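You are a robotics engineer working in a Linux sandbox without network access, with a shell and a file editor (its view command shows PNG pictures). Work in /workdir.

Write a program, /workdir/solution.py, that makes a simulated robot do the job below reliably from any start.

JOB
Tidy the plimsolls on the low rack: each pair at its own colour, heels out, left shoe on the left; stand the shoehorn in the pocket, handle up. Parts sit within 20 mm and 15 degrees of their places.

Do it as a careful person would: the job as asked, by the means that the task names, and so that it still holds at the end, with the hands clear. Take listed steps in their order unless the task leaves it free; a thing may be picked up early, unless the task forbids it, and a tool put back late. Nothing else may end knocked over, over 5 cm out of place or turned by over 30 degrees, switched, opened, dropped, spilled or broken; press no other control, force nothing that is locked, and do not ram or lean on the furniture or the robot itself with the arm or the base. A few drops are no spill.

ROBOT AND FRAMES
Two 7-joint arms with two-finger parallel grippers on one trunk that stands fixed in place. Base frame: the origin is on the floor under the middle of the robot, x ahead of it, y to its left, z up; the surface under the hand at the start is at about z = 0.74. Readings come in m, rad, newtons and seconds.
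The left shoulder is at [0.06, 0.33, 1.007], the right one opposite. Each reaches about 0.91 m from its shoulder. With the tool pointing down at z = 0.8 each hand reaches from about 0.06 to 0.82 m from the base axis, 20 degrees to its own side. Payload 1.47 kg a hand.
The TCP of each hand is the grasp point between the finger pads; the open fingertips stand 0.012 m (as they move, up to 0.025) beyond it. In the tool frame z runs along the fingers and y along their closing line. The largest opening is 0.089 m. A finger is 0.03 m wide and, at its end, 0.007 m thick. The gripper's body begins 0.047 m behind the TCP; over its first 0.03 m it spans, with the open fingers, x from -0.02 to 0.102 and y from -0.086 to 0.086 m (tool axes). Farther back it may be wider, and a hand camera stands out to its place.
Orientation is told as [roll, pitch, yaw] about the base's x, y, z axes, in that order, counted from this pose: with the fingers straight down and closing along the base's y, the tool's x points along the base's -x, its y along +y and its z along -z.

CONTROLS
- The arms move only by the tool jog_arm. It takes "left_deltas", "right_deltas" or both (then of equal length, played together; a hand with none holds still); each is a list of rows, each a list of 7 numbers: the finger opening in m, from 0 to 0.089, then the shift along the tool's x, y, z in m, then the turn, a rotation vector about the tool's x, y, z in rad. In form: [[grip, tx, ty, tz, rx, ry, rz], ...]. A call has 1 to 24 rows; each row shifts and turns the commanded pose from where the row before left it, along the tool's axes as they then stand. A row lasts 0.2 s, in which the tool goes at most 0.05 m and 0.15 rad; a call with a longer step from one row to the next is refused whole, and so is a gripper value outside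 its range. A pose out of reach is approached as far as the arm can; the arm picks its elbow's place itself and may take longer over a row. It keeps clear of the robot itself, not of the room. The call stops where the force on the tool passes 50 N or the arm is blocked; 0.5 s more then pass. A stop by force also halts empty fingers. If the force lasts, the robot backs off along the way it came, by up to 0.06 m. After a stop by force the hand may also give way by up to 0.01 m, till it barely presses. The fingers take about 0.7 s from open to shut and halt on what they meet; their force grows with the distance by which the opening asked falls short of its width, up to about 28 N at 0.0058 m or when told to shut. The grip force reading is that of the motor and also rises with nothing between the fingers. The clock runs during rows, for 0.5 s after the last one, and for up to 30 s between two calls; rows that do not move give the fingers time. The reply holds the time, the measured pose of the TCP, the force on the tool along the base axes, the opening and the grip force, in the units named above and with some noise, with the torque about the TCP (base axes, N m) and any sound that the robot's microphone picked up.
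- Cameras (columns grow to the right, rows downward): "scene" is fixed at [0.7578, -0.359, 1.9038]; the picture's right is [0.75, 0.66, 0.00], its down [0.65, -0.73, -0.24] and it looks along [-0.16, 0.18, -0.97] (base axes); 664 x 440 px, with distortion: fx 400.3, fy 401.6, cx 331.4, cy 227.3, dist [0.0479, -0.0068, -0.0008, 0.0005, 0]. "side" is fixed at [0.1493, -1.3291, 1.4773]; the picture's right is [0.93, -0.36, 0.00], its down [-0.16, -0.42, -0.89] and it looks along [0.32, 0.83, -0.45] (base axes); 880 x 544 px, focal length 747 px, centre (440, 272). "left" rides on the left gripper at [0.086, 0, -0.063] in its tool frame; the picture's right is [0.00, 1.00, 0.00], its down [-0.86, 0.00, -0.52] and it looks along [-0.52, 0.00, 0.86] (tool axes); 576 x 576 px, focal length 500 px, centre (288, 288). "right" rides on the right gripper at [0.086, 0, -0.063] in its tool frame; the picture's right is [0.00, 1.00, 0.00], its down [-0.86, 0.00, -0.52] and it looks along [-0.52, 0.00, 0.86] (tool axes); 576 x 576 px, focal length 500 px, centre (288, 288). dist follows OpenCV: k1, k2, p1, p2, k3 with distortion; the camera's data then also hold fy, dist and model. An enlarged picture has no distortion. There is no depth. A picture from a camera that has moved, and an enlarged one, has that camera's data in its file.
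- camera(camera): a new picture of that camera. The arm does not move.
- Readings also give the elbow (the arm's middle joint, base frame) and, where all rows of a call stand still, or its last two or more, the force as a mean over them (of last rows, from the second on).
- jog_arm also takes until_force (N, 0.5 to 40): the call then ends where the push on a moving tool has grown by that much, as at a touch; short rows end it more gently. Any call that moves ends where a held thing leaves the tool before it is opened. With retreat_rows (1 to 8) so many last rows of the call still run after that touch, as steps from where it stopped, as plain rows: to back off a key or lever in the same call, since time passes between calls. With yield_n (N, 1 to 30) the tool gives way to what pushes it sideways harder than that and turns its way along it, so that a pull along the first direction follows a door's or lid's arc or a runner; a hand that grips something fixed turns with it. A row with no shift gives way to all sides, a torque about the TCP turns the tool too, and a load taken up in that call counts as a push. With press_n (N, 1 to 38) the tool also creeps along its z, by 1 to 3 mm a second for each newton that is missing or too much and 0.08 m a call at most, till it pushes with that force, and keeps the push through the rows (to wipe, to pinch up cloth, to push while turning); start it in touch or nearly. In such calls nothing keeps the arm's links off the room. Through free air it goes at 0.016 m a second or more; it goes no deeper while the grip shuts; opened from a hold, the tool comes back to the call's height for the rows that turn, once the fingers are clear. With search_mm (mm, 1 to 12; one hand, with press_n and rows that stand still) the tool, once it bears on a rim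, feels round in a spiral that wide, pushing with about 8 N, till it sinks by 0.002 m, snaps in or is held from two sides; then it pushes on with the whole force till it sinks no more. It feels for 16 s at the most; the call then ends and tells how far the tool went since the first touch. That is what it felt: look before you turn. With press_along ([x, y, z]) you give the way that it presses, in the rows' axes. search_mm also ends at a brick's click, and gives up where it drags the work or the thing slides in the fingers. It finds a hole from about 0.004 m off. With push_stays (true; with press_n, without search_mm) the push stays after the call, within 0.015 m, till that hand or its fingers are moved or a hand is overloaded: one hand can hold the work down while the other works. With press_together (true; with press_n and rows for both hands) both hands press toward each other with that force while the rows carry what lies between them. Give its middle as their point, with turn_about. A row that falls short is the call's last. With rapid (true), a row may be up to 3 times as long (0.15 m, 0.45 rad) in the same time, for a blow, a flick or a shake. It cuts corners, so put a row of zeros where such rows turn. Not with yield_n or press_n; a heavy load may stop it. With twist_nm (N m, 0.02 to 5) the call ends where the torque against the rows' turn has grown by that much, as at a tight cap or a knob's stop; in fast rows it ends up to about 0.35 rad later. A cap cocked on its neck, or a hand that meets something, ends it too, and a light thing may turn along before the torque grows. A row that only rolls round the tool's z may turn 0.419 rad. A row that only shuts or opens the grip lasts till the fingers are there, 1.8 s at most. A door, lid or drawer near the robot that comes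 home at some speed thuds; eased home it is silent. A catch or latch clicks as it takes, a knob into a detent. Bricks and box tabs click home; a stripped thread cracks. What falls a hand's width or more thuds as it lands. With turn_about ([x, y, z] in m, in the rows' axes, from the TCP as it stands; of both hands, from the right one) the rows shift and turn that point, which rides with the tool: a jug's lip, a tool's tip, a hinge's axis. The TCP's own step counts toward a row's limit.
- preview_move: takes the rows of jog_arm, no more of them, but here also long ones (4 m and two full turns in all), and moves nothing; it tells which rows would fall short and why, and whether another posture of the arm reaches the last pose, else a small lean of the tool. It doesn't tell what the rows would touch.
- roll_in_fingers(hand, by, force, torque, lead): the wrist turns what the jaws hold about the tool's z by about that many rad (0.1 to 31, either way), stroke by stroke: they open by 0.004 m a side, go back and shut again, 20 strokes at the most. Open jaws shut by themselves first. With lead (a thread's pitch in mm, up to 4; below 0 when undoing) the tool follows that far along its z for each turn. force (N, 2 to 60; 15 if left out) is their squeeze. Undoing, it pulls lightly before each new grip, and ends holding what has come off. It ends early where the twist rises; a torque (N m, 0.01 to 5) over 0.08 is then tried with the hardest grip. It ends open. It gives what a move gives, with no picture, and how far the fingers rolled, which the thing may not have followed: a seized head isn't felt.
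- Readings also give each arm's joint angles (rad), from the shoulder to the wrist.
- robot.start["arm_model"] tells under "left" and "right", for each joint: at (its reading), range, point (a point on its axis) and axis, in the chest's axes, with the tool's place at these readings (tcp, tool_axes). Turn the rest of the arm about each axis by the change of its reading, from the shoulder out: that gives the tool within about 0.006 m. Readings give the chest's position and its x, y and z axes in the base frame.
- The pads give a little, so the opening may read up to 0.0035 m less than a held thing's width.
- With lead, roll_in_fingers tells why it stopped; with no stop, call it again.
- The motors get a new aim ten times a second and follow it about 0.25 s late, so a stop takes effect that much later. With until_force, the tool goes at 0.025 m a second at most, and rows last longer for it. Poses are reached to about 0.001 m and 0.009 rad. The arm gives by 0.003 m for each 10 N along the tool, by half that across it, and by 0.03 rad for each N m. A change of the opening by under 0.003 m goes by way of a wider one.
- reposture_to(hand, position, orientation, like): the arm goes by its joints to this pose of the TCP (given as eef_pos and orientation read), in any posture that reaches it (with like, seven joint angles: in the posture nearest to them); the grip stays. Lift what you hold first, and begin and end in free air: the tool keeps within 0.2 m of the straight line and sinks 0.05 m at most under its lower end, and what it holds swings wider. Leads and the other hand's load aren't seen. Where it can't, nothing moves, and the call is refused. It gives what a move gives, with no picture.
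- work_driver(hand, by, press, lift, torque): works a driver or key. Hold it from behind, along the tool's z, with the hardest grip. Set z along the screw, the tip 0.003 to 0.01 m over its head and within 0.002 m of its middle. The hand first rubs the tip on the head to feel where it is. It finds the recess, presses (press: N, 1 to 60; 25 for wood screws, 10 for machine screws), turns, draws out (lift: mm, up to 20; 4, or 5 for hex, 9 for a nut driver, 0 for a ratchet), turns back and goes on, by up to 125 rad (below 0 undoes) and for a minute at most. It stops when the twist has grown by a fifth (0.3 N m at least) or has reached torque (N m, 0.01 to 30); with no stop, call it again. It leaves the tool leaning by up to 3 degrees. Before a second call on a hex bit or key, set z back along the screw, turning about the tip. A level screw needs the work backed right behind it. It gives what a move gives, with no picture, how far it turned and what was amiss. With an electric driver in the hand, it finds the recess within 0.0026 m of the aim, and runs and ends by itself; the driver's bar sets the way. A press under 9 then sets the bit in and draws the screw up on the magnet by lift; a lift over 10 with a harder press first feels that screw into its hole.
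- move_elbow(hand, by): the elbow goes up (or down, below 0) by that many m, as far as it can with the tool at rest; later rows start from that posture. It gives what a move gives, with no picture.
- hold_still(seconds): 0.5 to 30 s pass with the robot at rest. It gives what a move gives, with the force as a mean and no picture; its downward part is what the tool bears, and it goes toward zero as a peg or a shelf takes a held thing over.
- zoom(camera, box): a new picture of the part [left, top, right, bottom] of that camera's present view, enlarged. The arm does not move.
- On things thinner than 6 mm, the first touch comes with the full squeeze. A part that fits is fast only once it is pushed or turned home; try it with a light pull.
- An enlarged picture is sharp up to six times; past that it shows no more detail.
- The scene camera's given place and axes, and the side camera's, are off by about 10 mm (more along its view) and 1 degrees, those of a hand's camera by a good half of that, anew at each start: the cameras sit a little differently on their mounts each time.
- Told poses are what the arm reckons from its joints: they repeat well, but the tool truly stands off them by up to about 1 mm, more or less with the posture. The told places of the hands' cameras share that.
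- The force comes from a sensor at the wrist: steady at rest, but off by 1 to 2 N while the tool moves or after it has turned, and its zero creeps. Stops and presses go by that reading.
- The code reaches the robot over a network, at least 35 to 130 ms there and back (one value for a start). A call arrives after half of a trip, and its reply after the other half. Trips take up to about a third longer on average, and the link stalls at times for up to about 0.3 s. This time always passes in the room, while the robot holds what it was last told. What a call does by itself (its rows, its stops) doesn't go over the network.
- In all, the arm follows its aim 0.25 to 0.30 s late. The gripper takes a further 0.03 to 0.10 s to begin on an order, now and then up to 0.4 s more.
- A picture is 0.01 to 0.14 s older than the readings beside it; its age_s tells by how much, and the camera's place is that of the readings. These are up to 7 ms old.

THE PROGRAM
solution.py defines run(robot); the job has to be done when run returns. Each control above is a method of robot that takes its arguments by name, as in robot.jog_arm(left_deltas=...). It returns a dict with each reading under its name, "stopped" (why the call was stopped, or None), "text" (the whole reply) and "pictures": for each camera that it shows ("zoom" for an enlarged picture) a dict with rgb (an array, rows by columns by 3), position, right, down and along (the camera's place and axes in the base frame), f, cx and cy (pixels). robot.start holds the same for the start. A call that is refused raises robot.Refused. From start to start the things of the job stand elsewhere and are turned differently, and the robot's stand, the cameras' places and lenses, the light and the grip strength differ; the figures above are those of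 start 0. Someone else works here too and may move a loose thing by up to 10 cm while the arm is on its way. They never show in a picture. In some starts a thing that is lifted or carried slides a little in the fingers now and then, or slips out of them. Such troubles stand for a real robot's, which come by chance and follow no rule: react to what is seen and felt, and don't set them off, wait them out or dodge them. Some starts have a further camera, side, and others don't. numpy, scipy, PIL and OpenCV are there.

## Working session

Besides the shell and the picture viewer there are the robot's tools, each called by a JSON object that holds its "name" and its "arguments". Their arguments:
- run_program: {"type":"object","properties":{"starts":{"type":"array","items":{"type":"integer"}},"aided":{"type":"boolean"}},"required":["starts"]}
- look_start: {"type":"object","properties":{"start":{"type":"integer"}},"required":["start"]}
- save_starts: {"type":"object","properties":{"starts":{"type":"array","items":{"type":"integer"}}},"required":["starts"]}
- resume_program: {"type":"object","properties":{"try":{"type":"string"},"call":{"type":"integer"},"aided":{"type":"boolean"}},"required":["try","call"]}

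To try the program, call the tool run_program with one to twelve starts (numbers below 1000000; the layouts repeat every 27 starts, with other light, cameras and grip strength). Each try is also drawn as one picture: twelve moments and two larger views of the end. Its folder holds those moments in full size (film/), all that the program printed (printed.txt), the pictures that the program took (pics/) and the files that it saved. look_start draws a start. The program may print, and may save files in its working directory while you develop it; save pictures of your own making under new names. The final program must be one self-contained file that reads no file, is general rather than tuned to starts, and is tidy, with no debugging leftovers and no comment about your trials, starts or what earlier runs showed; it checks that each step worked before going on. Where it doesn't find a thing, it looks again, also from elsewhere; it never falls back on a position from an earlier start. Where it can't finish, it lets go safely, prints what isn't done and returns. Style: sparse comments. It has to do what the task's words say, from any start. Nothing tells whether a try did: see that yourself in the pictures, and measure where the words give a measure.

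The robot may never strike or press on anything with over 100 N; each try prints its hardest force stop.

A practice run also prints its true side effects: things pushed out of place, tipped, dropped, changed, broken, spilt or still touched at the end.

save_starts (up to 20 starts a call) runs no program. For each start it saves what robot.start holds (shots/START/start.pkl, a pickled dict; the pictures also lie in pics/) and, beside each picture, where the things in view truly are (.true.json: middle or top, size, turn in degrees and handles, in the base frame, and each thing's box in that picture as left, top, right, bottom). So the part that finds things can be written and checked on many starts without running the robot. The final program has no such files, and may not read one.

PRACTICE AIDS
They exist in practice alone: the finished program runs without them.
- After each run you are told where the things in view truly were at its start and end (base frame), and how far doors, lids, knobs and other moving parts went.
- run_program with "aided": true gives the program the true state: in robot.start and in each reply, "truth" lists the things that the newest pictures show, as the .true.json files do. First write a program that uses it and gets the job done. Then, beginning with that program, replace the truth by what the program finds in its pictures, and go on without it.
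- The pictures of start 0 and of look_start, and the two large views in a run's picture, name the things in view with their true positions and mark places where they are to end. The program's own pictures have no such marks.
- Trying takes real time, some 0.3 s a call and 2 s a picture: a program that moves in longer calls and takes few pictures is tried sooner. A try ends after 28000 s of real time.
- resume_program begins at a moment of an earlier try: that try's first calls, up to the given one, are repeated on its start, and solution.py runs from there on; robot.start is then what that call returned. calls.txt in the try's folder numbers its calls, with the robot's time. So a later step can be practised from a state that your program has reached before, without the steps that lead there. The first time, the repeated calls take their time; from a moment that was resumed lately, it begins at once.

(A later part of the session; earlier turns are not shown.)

```bash
cd /workdir; for s in 2 10 26; do echo == $s; grep -v '^  [lr] t\|EXTRA.*changed by' runs/007_start$s/printed.txt | cut -c1-170 | awk '/^MOVED/{m=$0;next} {print}' | head -64; done
```

```text
== 2
MOVE 0 yellow plimsoll R [ 0.561 -0.425  0.785] -179.0 -> [ 0.3735 -0.0002  0.74  ] -88 right lean 10.0 stretch 0.535
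  placed [0.0008 0.0025 0.    ] 0.2
MOVE 1 white plimsoll L [ 0.55  -0.079  0.785] -179.0 -> [ 0.5589 -0.4256  0.785 ] 2 right lean 10.0 stretch 0.568
  placed [ 0.001  -0.0014  0.    ] 0.2
MOVE 2 green plimsoll L [ 0.562 -0.503  0.785] -176.0 -> [ 0.5481 -0.0818  0.785 ] 2 right lean 10.0 stretch 0.551
  placed [-0.0002 -0.0022  0.    ] 1.2
MOVE 3 white plimsoll R [0.55  0.013 0.785] 0.0 -> [ 0.5614 -0.5036  0.785 ] 2 right lean 10.0 stretch 0.501
  placed [0.0008 0.0046 0.    ] -0.8
MOVE 4 pink plimsoll R [ 0.553 -0.159  0.785] 0.0 -> [0.5452 0.0122 0.785 ] 2 right lean 10.0 stretch 0.496
  placed [-0.      0.0038  0.    ] 1.2
MOVE 5 green plimsoll R [0.539 0.356 0.785] 4.0 -> [ 0.5506 -0.1598  0.785 ] 2 left lean 20.0 stretch 0.572
  placed [0.0015 0.0017 0.    ] 0.2
MOVE 6 yellow plimsoll R [ 0.376 -0.001  0.74 ] -88.0 -> [0.5343 0.356  0.785 ] 2 left lean 10.0 stretch 0.377
  placed [0.0028 0.0039 0.    ] 0.2
MOVE 7 blue plimsoll L [0.538 0.184 0.785] -179.0 -> [0.3672 0.1997 0.74  ] -88 left lean 10.0 stretch 0.524
  placed [ 0.0016 -0.0022  0.    ] 0.2
MOVE 8 blue plimsoll R [0.538 0.262 0.785] 180.0 -> [0.5398 0.1841 0.785 ] 2 left lean 10.0 stretch 0.511
  placed [0.0013 0.0019 0.    ] -0.8
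MOVE 9 blue plimsoll L [0.365 0.198 0.74 ] -88.0 -> [0.5373 0.262  0.785 ] 2 left lean 10.0 stretch 0.382
  placed [ 0.0016 -0.0021  0.    ] 0.2
MOVE 10 yellow plimsoll L [0.547 0.09  0.785] 3.0 -> [0.3659 0.2396 0.74  ] 92 left lean 10.0 stretch 0.446
  placed [ 0.0013 -0.0021  0.    ] 0.2
MOVE 11 pink plimsoll L [0.53  0.436 0.785] -176.0 -> [0.5427 0.0901 0.785 ] 2 left lean 10.0 stretch 0.51
  placed [ 0.0012 -0.0022  0.    ] 0.2
MOVE 12 yellow plimsoll L [0.368 0.241 0.74 ] 92.0 -> [0.5319 0.4339 0.785 ] 2 left lean 10.0 stretch 0.384
  placed [ 0.001 -0.002  0.   ] 1.2
MOVE 13 orange plimsoll R [ 0.556 -0.253  0.785] 180.0 -> [ 0.3886 -0.48    0.74  ] 92 right lean 10.0 stretch 0.528
  placed [-0.0019  0.0036  0.    ] 0.2
MOVE 14 orange plimsoll L [ 0.557 -0.331  0.785] -178.0 -> [ 0.5535 -0.2537  0.785 ] 2 right lean 10.0 stretch 0.524
  placed [ 0.0034 -0.0024  0.    ] -0.8
MOVE 15 orange plimsoll R [ 0.385 -0.482  0.74 ] 92.0 -> [ 0.556  -0.3317  0.785 ] 2 right lean 10.0 stretch 0.394
  placed [0.0021 0.0036 0.    ] 1.2
DONE 12
== 10
MOVE 0 green plimsoll L [ 0.686 -0.251  0.785] -175.0 -> [0.5001 0.0503 0.74  ] 92 right lean -5.0 stretch 0.583
  placed [ 0.0026 -0.002   0.    ] 0.7
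MOVE 1 white plimsoll R [0.669 0.264 0.785] 0.0 -> [0.4905 0.2902 0.74  ] 92 left lean 10.0 stretch 0.502
  placed [0.0009 0.0025 0.    ] -0.3
MOVE 2 white plimsoll R [0.488 0.291 0.74 ] 92.0 -> [ 0.6843 -0.2515  0.785 ] 2 right lean 30.0 stretch 0.586
  placed [-0.0021  0.0056  0.    ] -0.3
MOVE 3 pink plimsoll R [0.674 0.092 0.785] 1.0 -> [0.6637 0.2641 0.785 ] 2 left lean 10.0 stretch 0.551
  placed [0.0014 0.0019 0.    ] -0.3
MOVE 4 green plimsoll R [0.656 0.608 0.785] 4.0 -> [0.6705 0.0922 0.785 ] 2 left lean 10.0 stretch 0.549
  placed [0.0026 0.0037 0.    ] -0.3
MOVE 5 white plimsoll L [0.67  0.172 0.785] -179.0 -> [0.4905 0.2902 0.74  ] 92 left lean -5.0 stretch 0.583
  placed [-0.0003 -0.0035  0.    ] -0.3
MOVE 6 green plimsoll L [0.502 0.053 0.74 ] 93.0 -> [0.6674 0.1701 0.785 ] 2 left lean 10.0 stretch 0.522
  placed [ 0.0014 -0.0032  0.    ] 0.7
MOVE 7 yellow plimsoll R [ 0.683 -0.174  0.785] -179.0 -> [0.5001 0.0503 0.74  ] 92 right lean -5.0 stretch 0.594
  placed [-0.0002  0.0031  0.    ] 0.7
MOVE 8 white plimsoll L [0.494 0.29  0.74 ] 92.0 -> [ 0.6812 -0.1736  0.785 ] 2 right lean 30.0 stretch 0.589
TOUCH at pick
MOVE 9 yellow plimsoll R [0.497 0.05  0.74 ] 93.0 -> [0.6499 0.6078 0.785 ] 2 left lean 10.0 stretch 0.545
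  placed [0.0022 0.0021 0.    ] 0.7
MOVE 10 orange plimsoll L [ 0.679 -0.079  0.785] -178.0 -> [0.5001 0.0503 0.74  ] 92 right lean -5.0 stretch 0.619
  placed [-0.0023  0.0002  0.    ] -0.3
MOVE 11 yellow plimsoll L [0.666 0.342 0.785] 4.0 -> [0.4793 0.5699 0.74  ] 92 left lean 10.0 stretch 0.496
  placed [-0.0021 -0.0046  0.    ] -0.3
MOVE 12 white plimsoll L [0.532 0.335 0.74 ] 89.0 -> [0.4905 0.2902 0.74  ] 92 left lean 10.0 stretch 0.438
TOUCH at pick
MOVE 13 white plimsoll L [0.532 0.335 0.74 ] 89.0 -> [0.4905 0.2902 0.74  ] 92 left lean 10.0 stretch 0.438
TOUCH at pick
MOVE 14 white plimsoll L [0.532 0.335 0.74 ] 89.0 -> [0.4905 0.2902 0.74  ] 92 left lean 10.0 stretch 0.438
TOUCH at pick
MOVE 15 white plimsoll L [0.532 0.335 0.74 ] 89.0 -> [0.4905 0.2902 0.74  ] 92 left lean 10.0 stretch 0.438
TOUCH at pick
MOVE 16 white plimsoll L [0.532 0.335 0.74 ] 89.0 -> [0.4905 0.2902 0.74  ] 92 left lean 10.0 stretch 0.438
TOUCH at pick
MOVE 17 white plimsoll L [0.532 0.335 0.74 ] 89.0 -> [0.4905 0.2902 0.74  ] 92 left lean 10.0 stretch 0.438
TOUCH at pick
MOVE 18 white plimsoll L [0.532 0.335 0.74 ] 89.0 -> [0.4905 0.2902 0.74  ] 92 left lean 10.0 stretch 0.438
TOUCH at pick
MOVE 19 white plimsoll L [0.532 0.335 0.74 ] 89.0 -> [0.4905 0.2902 0.74  ] 92 left lean 10.0 stretch 0.438
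TOUCH at pick
MOVE 20 white plimsoll L [0.532 0.335 0.74 ] 89.0 -> [0.4905 0.2902 0.74  ] 92 left lean 10.0 stretch 0.438
TOUCH at pick
MOVE 21 white plimsoll L [0.532 0.335 0.74 ] 89.0 -> [0.4905 0.2902 0.74  ] 92 left lean 10.0 stretch 0.438
TOUCH at pick
MOVE 22 white plimsoll L [0.532 0.335 0.74 ] 89.0 -> [0.4905 0.2902 0.74  ] 92 left lean 10.0 stretch 0.438
TOUCH at pick
MOVE 23 white plimsoll L [0.532 0.335 0.74 ] 89.0 -> [0.4905 0.2902 0.74  ] 92 left lean 10.0 stretch 0.438
TOUCH at pick
MOVE 24 white plimsoll L [0.532 0.335 0.74 ] 89.0 -> [0.4905 0.2902 0.74  ] 92 left lean 10.0 stretch 0.438
TOUCH at pick
MOVE 25 white plimsoll L [0.532 0.335 0.74 ] 89.0 -> [0.4905 0.2902 0.74  ] 92 left lean 10.0 stretch 0.438
TOUCH at pick
MOVE 26 white plimsoll L [0.532 0.335 0.74 ] 89.0 -> [0.4905 0.2902 0.74  ] 92 left lean 10.0 stretch 0.438
TOUCH at pick
MOVE 27 white plimsoll L [0.532 0.335 0.74 ] 89.0 -> [0.4905 0.2902 0.74  ] 92 left lean 10.0 stretch 0.438
TOUCH at pick
MOVE 28 white plimsoll L [0.532 0.335 0.74 ] 89.0 -> [0.4905 0.2902 0.74  ] 92 left lean 10.0 stretch 0.438
TOUCH at pick
MOVE 29 white plimsoll L [0.532 0.335 0.74 ] 89.0 -> [0.4905 0.2902 0.74  ] 92 left lean 10.0 stretch 0.438
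TOUCH at pick
DONE 5
== 26
MOVE 0 green plimsoll R [ 0.588 -0.236  0.785] -179.0 -> [0.4047 0.0387 0.74  ] 89 right lean 10.0 stretch 0.56
  placed [0.0022 0.0018 0.    ] 0.0
MOVE 1 yellow plimsoll R [0.605 0.546 0.785] -2.0 -> [0.4089 0.2787 0.74  ] 89 left lean 10.0 stretch 0.483
  placed [0.0003 0.0029 0.    ] 0.0
MOVE 2 yellow plimsoll R [0.406 0.279 0.74 ] 89.0 -> [ 0.5929 -0.2356  0.785 ] -181 right lean 10.0 stretch 0.594
  placed [0.0009 0.0034 0.    ] -1.0
MOVE 3 white plimsoll L [0.598 0.2   0.785] -2.0 -> [0.6066 0.5463 0.785 ] -181 left lean 0.0 stretch 0.563
  placed [ 0.0027 -0.0017  0.    ] 1.0
MOVE 4 green plimsoll L [0.607 0.623 0.785] 1.0 -> [0.6006 0.2023 0.785 ] -181 left lean 10.0 stretch 0.578
  placed [ 0.0007 -0.0037  0.    ] 1.0
MOVE 5 white plimsoll R [0.594 0.108 0.785] 177.0 -> [0.608  0.6243 0.785 ] -181 left lean -5.0 stretch 0.575
  placed [-0.0001  0.0043  0.    ] 0.0
MOVE 6 pink plimsoll R [0.599 0.28  0.785] 178.0 -> [0.599  0.1083 0.785 ] -181 left lean 0.0 stretch 0.559
  placed [-0.0001  0.0023  0.    ] 0.0
MOVE 7 green plimsoll R [0.403 0.041 0.74 ] 89.0 -> [0.602  0.2803 0.785 ] -181 left lean 10.0 stretch 0.568
  placed [0.0009 0.0023 0.    ] -1.0
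MOVE 8 orange plimsoll L [0.604 0.451 0.785] -1.0 -> [0.411  0.3987 0.74  ] 89 left lean 10.0 stretch 0.452
  placed [ 0.0003 -0.001   0.    ] 0.0
MOVE 9 orange plimsoll R [0.601 0.374 0.785] -3.0 -> [0.605  0.4523 0.785 ] -181 left lean 10.0 stretch 0.58
  placed [-0.      0.0023  0.    ] 1.0
MOVE 10 orange plimsoll L [0.412 0.399 0.74 ] 89.0 -> [0.6036 0.3743 0.785 ] -181 left lean 10.0 stretch 0.569
  placed [ 0.0007 -0.0017  0.    ] 0.0
MOVE 11 blue plimsoll L [ 0.598 -0.065  0.785] -2.0 -> [ 0.4033 -0.0413  0.74  ] 89 right lean 10.0 stretch 0.498
  elbow [ 0.1509 -0.2209  1.269 ] [-2.035 -0.349  2.459  1.789  0.162  0.93   0.421] [ 0.0004 -0.0003  0.0006 -0.0966  0.0268  0.1719] None
   EXTRA {'stopped in row 2 (right hand)': 'the held thing left the tool; the commanded pose is now the measured one'}
LOST stopped in row 2 (right hand): the held thing left the tool; the commanded pose is now the measured one [  0.4033  -0.0636   0.9353 -90.9857   9.7976   0.    ] 0.0
LANDED [ 0.2289  0.2244 -0.001 ] 79.0 1
MOVE 12 blue plimsoll R [ 0.594 -0.142  0.785] -3.0 -> [ 0.596  -0.0636  0.785 ] -181 right lean 0.0 stretch 0.573
  placed [-0.0041  0.0013  0.    ] 1.0
MOVE 13 blue plimsoll L [ 0.364 -0.065  0.739] 79.0 -> [ 0.5946 -0.1416  0.785 ] -181 right lean 10.0 stretch 0.586
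  placed [-0.0004 -0.0026  0.    ] 0.0
MOVE 14 pink plimsoll L [ 0.593 -0.316  0.785] 1.0 -> [ 0.4033 -0.0413  0.74  ] -91 right lean 10.0 stretch 0.46
  placed [ 0.0008 -0.0043  0.    ] 0.0
MOVE 15 yellow plimsoll L [0.593 0.03  0.785] -179.0 -> [ 0.5916 -0.3136  0.785 ] -181 right lean -5.0 stretch 0.595
   EXTRA {'right hand out of reach, approached as far as the arm can': 'row 16 (row 16: joint 3, 7 at its end (1 is at the shoulder); short by 0.012 m and 0.017 rad)'}
   EXTRA {'right hand out of reach, approached as far as the arm can': 'row 5 (row 5: joint 3, 7 at its end (1 is at the shoulder); short by 0.006 m and 0.017 rad)'}
  placed [ 0.0007 -0.0066  0.    ] 0.0
MOVE 16 pink plimsoll L [ 0.399 -0.042  0.74 ] -91.0 -> [0.5976 0.0303 0.785 ] -181 left lean -5.0 stretch 0.569
  placed [-0.0003 -0.0037  0.    ] 0.0
DONE 12
```

View /workdir/runs/007_start2/film.png

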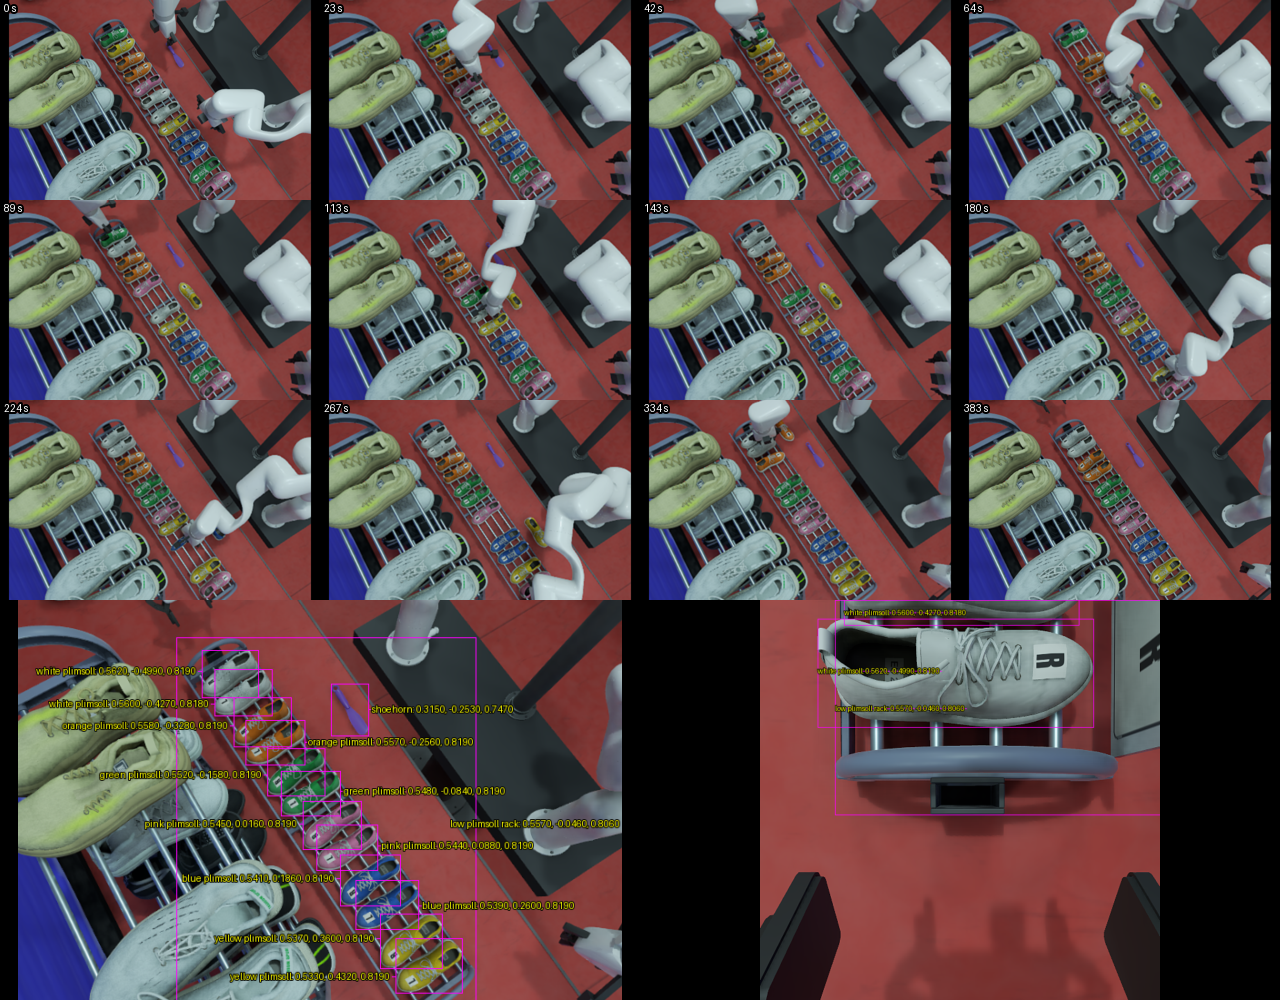

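```bash
cd /workdir; f(){ sed -e 's/: the force on the tool changed.*//' | grep -v 'EXTRA' | cut -c1-215; }; grep -A9 '^MOVE 8 ' runs/007_start10/printed.txt | f; grep -A14 '^MOVE 11 ' runs/007_start26/printed.txt | f;  grep -A12 '^MOVE 15 ' runs/007_start26/printed.txt | f; head -16 runs/007_start26/printed.txt | f; echo; grep '^  r' runs/007_start26/printed.txt | sed -e 's/.* j \[\([^]]*\)\].*/\1/' | awk '{printf "%s,%s,%s  ",$1,$2,$3}'
```

```text
MOVE 8 white plimsoll L [0.494 0.29  0.74 ] 92.0 -> [ 0.6812 -0.1736  0.785 ] 2 right lean 30.0 stretch 0.589
  r t239.8 r328 [  0.495   0.268   0.945 272.     30.      0.   ] err [ 0.3 -0.8  0.1 -0.1 -0.1 -0.2] j [ 1.    0.72 -0.22  1.23  0.65  0.9  -1.08] elb 1.1931 w 0.0636 F [-0.1, 0.1, 0.1] 
  r t241.7 r331 [  0.495   0.268   0.822 272.     30.      0.   ] err [ 0.4 -0.6  0.5 -0.1  0.1 -0.1] j [ 0.96  0.87 -0.12  1.32  0.72  0.67 -1.22] elb 1.1571 w 0.0636 F [0.6, -0.1, 0.2] 
  r t242.8 r332 [  0.495   0.268   0.782 272.     30.      0.   ] err [ 0.5 -0.3 37.5  0.2  0.2  0.4] j [ 0.96  0.87 -0.11  1.33  0.72  0.65 -1.23] elb 1.1562 w 0.0636 F [-0.1, -0.2, -0.2] stopped in row 2 (right ha
TOUCH at pick
  r t244.4 r334 [  0.495   0.268   0.945 272.     30.      0.   ] err [ 0.5  0.2  0.4 -0.4  0.  -0.5] j [ 0.96  0.72 -0.16  1.23  0.6   0.88 -1.06] elb 1.193 w 0.0636 F [-0.1, -0.1, 0.2] 
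MOVED white plimsoll L [0.494 0.29  0.74 ] 92 -> [0.532 0.335 0.74 ] 89.0 0
MOVE 9 yellow plimsoll R [0.497 0.05  0.74 ] 93.0 -> [0.6499 0.6078 0.785 ] 2 left lean 10.0 stretch 0.545
  r t248.5 r339 [  0.3    -0.5     1.06  189.463   0.      0.   ] err [-2.3  1.9  2.9 -0.1 -0.2 -0.1] j [ 0.38 -0.88 -0.63  2.3  -0.47  1.61 -0.24] elb 1.227 w 0.0636 F [-0.7, -0.9, -0.5] 
MOVE 11 blue plimsoll L [ 0.598 -0.065  0.785] -2.0 -> [ 0.4033 -0.0413  0.74  ] 89 right lean 10.0 stretch 0.498
  l t308.6 r453 [  0.3     0.5     1.06  335.311   0.      0.   ] err [-1.4 -0.6 -2.7 -0.  -0.2  0.1] j [ 0.24 -0.82 -0.56  2.33 -0.4   1.54  2.54] elb 1.24 w 0.0639 F [0.0, 0.0, -0.2] 
  r t311.4 r456 [  0.576  -0.064   0.945 178.     10.      0.   ] err [ 1.4 -1.1 -0.5 -0.4 -0.3  0.2] j [-1.59 -1.23  1.42  1.69  1.23  1.51 -0.14] elb 1.1121 w 0.0639 F [-0.4, 0.4, 0.8] 
  elbow [ 0.1509 -0.2209  1.269 ] [-2.035 -0.349  2.459  1.789  0.162  0.93   0.421] [ 0.0004 -0.0003  0.0006 -0.0966  0.0268  0.1719] None
  r t314.8 r460 [  0.576  -0.064   0.867 178.     10.      0.   ] err [ 1.2 -0.7  0.1 -0.1 -0.1  0.1] j [-2.07 -0.46  2.51  1.88  0.26  0.75  0.36] elb 1.2509 w 0.0639 F [-0.6, 0.5, 0.4] 
  r t317.0 r462 [  0.576  -0.064   0.827 178.     10.      0.   ] err [ 1.2 -0.5  0.3 -0.1 -0.1  0.1] j [-2.09 -0.53  2.53  1.91  0.33  0.66  0.33] elb 1.238 w 0.0639 F [0.0, 0.0, 0.1] 
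  r t318.5 r467 [  0.576  -0.064   0.827 178.     10.      0.   ] err [ 0.4 -0.7  2.5 -0.1 -0.1 -0.1] j [-2.08 -0.53  2.53  1.91  0.33  0.66  0.32] elb 1.2391 w 0.0299 F [-1.3, -0.4, 4.7] 
  r t322.2 r475 [  0.403  -0.063   0.945 268.996  10.      0.   ] err [ 0.9 -0.7  0.6 -0.1 -0.1  0. ] j [-1.9   0.2   2.52  2.31  0.03  0.89 -0.94] elb 1.3028 w 0.0269 F [0.4, 0.1, 0.0] 
MOVED blue plimsoll L [ 0.4042 -0.042   0.9036] 89 -> [ 0.363 -0.066  0.738] 79.0 2
  r t323.3 r477 [  0.403  -0.063   0.802 268.996  10.      0.   ] err [  0.4  -0.3 133.3   0.   -0.2   0. ] j [-1.87  0.19  2.49  2.33  0.03  0.86 -0.95] elb 1.303 w 0.0 F [0.2, 0.0, 0.2] stopped in row 2 (right han
LOST stopped in row 2 (right hand): the held thing left the tool; the commanded pose is now the measured one [  0.4033  -0.0636   0.9353 -90.9857   9.7976   0.    ] 0.0
MOVED blue plimsoll L [ 0.4037 -0.0416  0.8933] 89 -> [ 0.364 -0.065  0.739] 79.0 1
  r t325.8 r481 [  0.403  -0.064   0.975 269.014   9.798   0.   ] err [ 0.4 -0.4  1.5 -0.1  0.2  0.1] j [-1.91  0.24  2.54  2.26  0.    0.98 -0.91] elb 1.3022 w 0.0852 F [-0.3, -0.4, 0.2] 
LANDED [ 0.2289  0.2244 -0.001 ] 79.0 1
MOVE 15 yellow plimsoll L [0.593 0.03  0.785] -179.0 -> [ 0.5916 -0.3136  0.785 ] -181 right lean -5.0 stretch 0.595
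  r t412.4 r607 [  0.615   0.03    0.945 361.     -5.      0.   ] err [-0.1 -0.6  0.  -0.  -0.2 -0.2] j [-2.25 -0.68  2.68  1.22  0.25  1.22 -2.7 ] elb 1.204 w 0.0636 F [0.0, -0.1, -0.8] 
  r t413.8 r609 [  0.615   0.03    0.877 361.     -5.      0.   ] err [ 0.2 -1.2  0.5 -0.2 -0.2 -0.2] j [-2.26 -0.73  2.71  1.34  0.26  1.06 -2.71] elb 1.1939 w 0.0636 F [-0.2, -0.3, -0.3] 
  r t416.0 r612 [  0.615   0.03    0.837 361.     -5.      0.   ] err [ 0.2 -1.1  0.7 -0.2 -0.2 -0.2] j [-2.25 -0.78  2.72  1.38  0.29  0.97 -2.72] elb 1.1821 w 0.0636 F [0.0, 0.2, -0.1] 
  r t417.6 r616 [  0.615   0.03    0.837 361.     -5.      0.   ] err [ 0.5 -0.7  3.9 -0.  -0.5  0.2] j [-2.25 -0.77  2.71  1.39  0.3   0.97 -2.73] elb 1.1851 w 0.0272 F [0.6, 0.0, 4.6] 
  r t421.7 r624 [  0.614  -0.314   0.945 358.996  -5.      0.   ] err [-1.3  9.4  0.2 -0.7 -0.2 -0.6] j [-3.   -0.23  3.05  1.84  0.    0.98 -3.06] elb 1.281 w 0.0272 F [0.1, -0.2, -1.2] 
MOVED yellow plimsoll L [ 0.5903 -0.3039  0.8932] 178 -> [ 0.59  -0.301  0.889] 179.0 1
  r t423.2 r627 [  0.614  -0.314   0.857 358.996  -5.      0.   ] err [-0.2  9.9  1.7 -0.7 -0.3 -0.6] j [-3.   -0.34  3.05  1.95  0.02  0.76 -3.07] elb 1.2651 w 0.0272 F [0.0, 0.3, -0.7] 
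  r t424.8 r631 [  0.614  -0.314   0.833 358.996  -5.      0.   ] err [-0.7  5.1  8.3 -1.1 -0.2 -1.3] j [-2.99 -0.37  3.03  1.96  0.01  0.72 -3.06] elb 1.2608 w 0.0272 F [-0.2, -0.5, -0.4] 
  r t426.1 r634 [  0.614  -0.314   0.833 358.996  -5.      0.   ] err [-0.7  5.1  8.3 -1.1 -0.2 -1.3] j [-2.99 -0.37  3.03  1.96  0.01  0.72 -3.06] elb 1.2609 w 0.0644 F [-0.1, -0.3, -0.2] 
  r t427.5 r636 [  0.614  -0.314   0.945 358.996  -5.      0.   ] err [-1.3  7.4  7.6 -1.1 -0.2 -1.3] j [-2.91 -0.22  2.94  1.83  0.02  1.   -3.07] elb 1.2809 w 0.0644 F [0.1, -0.3, -0.6] 
  r t3.8 r4 [  0.3    -0.5     1.06  264.689   0.      0.   ] err [ 1.4  1.   0.2  0.2  0.2 -0.2] j [-0.17 -0.67 -0.32  2.33 -0.19  1.47 -1.88] elb 1.2669 w 0.0887 F [0.2, 0.0, 0.5] 
  l t5.7 r6 [ 0.552  0.192  1.05  18.996 10.     0.   ] err [-0.2  0.3 -1.1  0.1  0.   0.2] j [ 0.61  0.26 -0.46  1.48  0.2   1.58 -2.66] elb 1.2772 w 0.0887 F [0.0, -0.1, -0.1] 
  l t8.2 r10 [ 0.561  0.532  1.05  28.996 10.     0.   ] err [-0.6  0.2  0.5 -0.2 -0.  -0.1] j [-0.28  0.39 -0.15  1.26  0.07  1.66 -3.06] elb 1.258 w 0.0887 F [-0.1, -0.1, 0.0] 
  l t10.7 r14 [ 0.601  0.419  1.012 88.996 30.     0.   ] err [-0.5  0.5 -0.3  0.1 -0.1  0.1] j [-0.24  0.39 -0.17  1.45  0.54  1.55 -2.07] elb 1.2589 w 0.0887 F [0.3, 0.0, 0.1] 
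  l t13.9 r18 [  0.576   0.208   1.016 178.996  20.      0.   ] err [ 0.2  0.   0.6 -0.1 -0.  -0.2] j [ 0.09 -0.06  0.16  2.08 -0.11  0.78  0.3 ] elb 1.303 w 0.0887 F [0.1, -0.3, 0.5] 
  l t16.4 r22 [  0.582   0.556   1.016 178.996  20.      0.   ] err [-0.7  0.9  0.5 -0.1 -0.  -0.1] j [-0.22  0.09 -0.25  1.91  0.24  0.85 -0.61] elb 1.295 w 0.0887 F [0.1, -0.2, 0.7] 
  l t19.6 r26 [  0.6     0.36    0.995 268.996  25.      0.   ] err [ 0.   0.1  0.   0.1 -0.   0. ] j [ 0.15  0.24 -0.04  1.7  -0.44  1.28  1.82] elb 1.2791 w 0.0887 F [0.2, -0.1, 0.4] 
  l t22.5 r30 [  0.3    0.5    1.06 312.16   0.     0.  ] err [ 0.7 -0.8  0.1 -0.2  0.   0. ] j [-0.15 -0.68 -0.33  2.33 -0.2   1.47  1.92] elb 1.266 w 0.0887 F [-0.4, 0.0, 0.2] 
  r t26.4 r35 [  0.548  -0.035   1.05  338.996  10.      0.   ] err [-0.1  0.3  0.6 -0.  -0.   0.1] j [ 0.42  0.45  0.1   1.19  0.09  1.62 -2.26] elb 1.248 w 0.0887 F [0.1, -0.1, 0.2] 
  r t28.3 r37 [  0.548  -0.219   1.05  328.996  10.      0.   ] err [ 0.3 -0.2  0.4  0.2 -0.   0.1] j [ 0.18  0.19 -0.01  1.55  0.12  1.53 -2.45] elb 1.285 w 0.0887 F [0.2, -0.1, 0.5] 
  r t31.6 r42 [  0.591  -0.185   1.012 268.996  30.      0.   ] err [0.5 0.6 0.1 0.2 0.2 0. ] j [ 0.13  0.2  -0.07  1.75  0.58  1.22 -1.71] elb 1.2842 w 0.0887 F [0.1, -0.2, 0.7] 
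  r t35.6 r46 [  0.572  -0.052   1.016 178.996  20.      0.   ] err [ 0.5  0.7 -0.   0.1  0.2 -0.1] j [ 0.48  0.14  0.08  1.83 -0.26  0.88  0.71] elb 1.29 w 0.0887 F [-0.2, 0.1, 0.8] 
  r t38.1 r49 [  0.568  -0.244   1.016 178.996  20.      0.   ] err [ 1.2  0.6  0.1  0.1  0.1 -0.2] j [ 0.28 -0.11 -0.09  2.14 -0.11  0.77  0.27] elb 1.3041 w 0.0887 F [0.0, 0.3, 0.6] 
  r t42.0 r54 [ 0.592 -0.127  0.995 88.996 25.     0.   ] err [ 0.6  0.2  0.  -0.  -0.   0.2] j [ 0.54  0.52 -0.02  1.26 -0.36  1.59  2.14] elb 1.234 w 0.0887 F [-0.1, 0.1, 0.3] 
MOVE 0 green plimsoll R [ 0.588 -0.236  0.785] -179.0 -> [0.4047 0.0387 0.74  ] 89 right lean 10.0 stretch 0.56
  r t53.3 r70 [  0.61   -0.236   0.945 361.     10.      0.   ] err [0.4 0.6 0.5 0.  0.1 0.1] j [-0.09  0.48  0.33  1.45 -0.12  1.4  -2.91] elb 1.2432 w 0.0639 F [0.3, -0.1, -0.1] 

-0.17,-0.67,-0.32  0.42,0.45,0.1  0.18,0.19,-0.01  0.13,0.2,-0.07  0.48,0.14,0.08  0.28,-0.11,-0.09  0.54,0.52,-0.02  -0.09,0.48,0.33  -0.1,0.55,0.32  -0.09,0.6,0.32  -0.1,0.6,0.32  0.23,0.,0.51  0.29,0.29,0.46  0.31,0.34,0.44  0.3,0.34,0.44  0.23,0.,0.51  -0.39,-0.65,-0.16  0.59,0.76,0.68  0.57,0.89,0.64  0.59,0.94,0.61  0.59,0.94,0.61  -0.52,0.69,0.98  -0.52,0.78,0.91  -0.51,0.8,0.9  -0.51,0.8,0.9  -0.51,0.68,0.96  -1.35,-0.76,0.5  -1.59,-1.23,1.42  -2.07,-0.46,2.51  -2.09,-0.53,2.53  -2.08,-0.53,2.53  -1.9,0.2,2.52  -1.87,0.19,2.49  -1.91,0.24,2.54  -1.64,-0.13,2.52  -0.62,1.18,1.77  -1.36,1.05,2.  -0.57,0.52,1.13  -0.53,0.62,1.04  -0.48,0.68,0.97  -0.49,0.67,0.98  -0.33,1.03,1.42  -0.36,1.15,1.34  -0.36,1.16,1.32  -0.36,1.16,1.32  -0.34,1.03,1.42  -1.32,0.77,2.09  -1.08,0.59,1.63  -0.87,0.52,1.36  -0.88,0.53,1.38  -0.43,1.06,1.43  -0.47,1.18,1.36  -0.48,1.21,1.35  -0.48,1.21,1.36  -0.43,1.07,1.44  -1.38,0.39,1.52  -1.18,0.44,1.26  -1.08,0.5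,1.14  -1.07,0.5,1.14  -1.45,-0.15,2.2  -1.57,-0.41,2.32  -1.58,-0.46,2.34  -1.58,-0.45,2.34  -1.39,-0.16,2.13  -2.25,-0.68,2.68  -2.26,-0.73,2.71  -2.25,-0.78,2.72  -2.25,-0.77,2.71  -3.,-0.23,3.05  -3.,-0.34,3.05  -2.99,-0.37,3.03  -2.99,-0.37,3.03  -2.91,-0.22,2.94  -2.66,0.92,2.46  -1.92,0.68,1.71  -1.92,0.68,1.71  -1.92,0.68,1.7  -2.03,0.71,1.92  -2.66,0.95,2.46  
```

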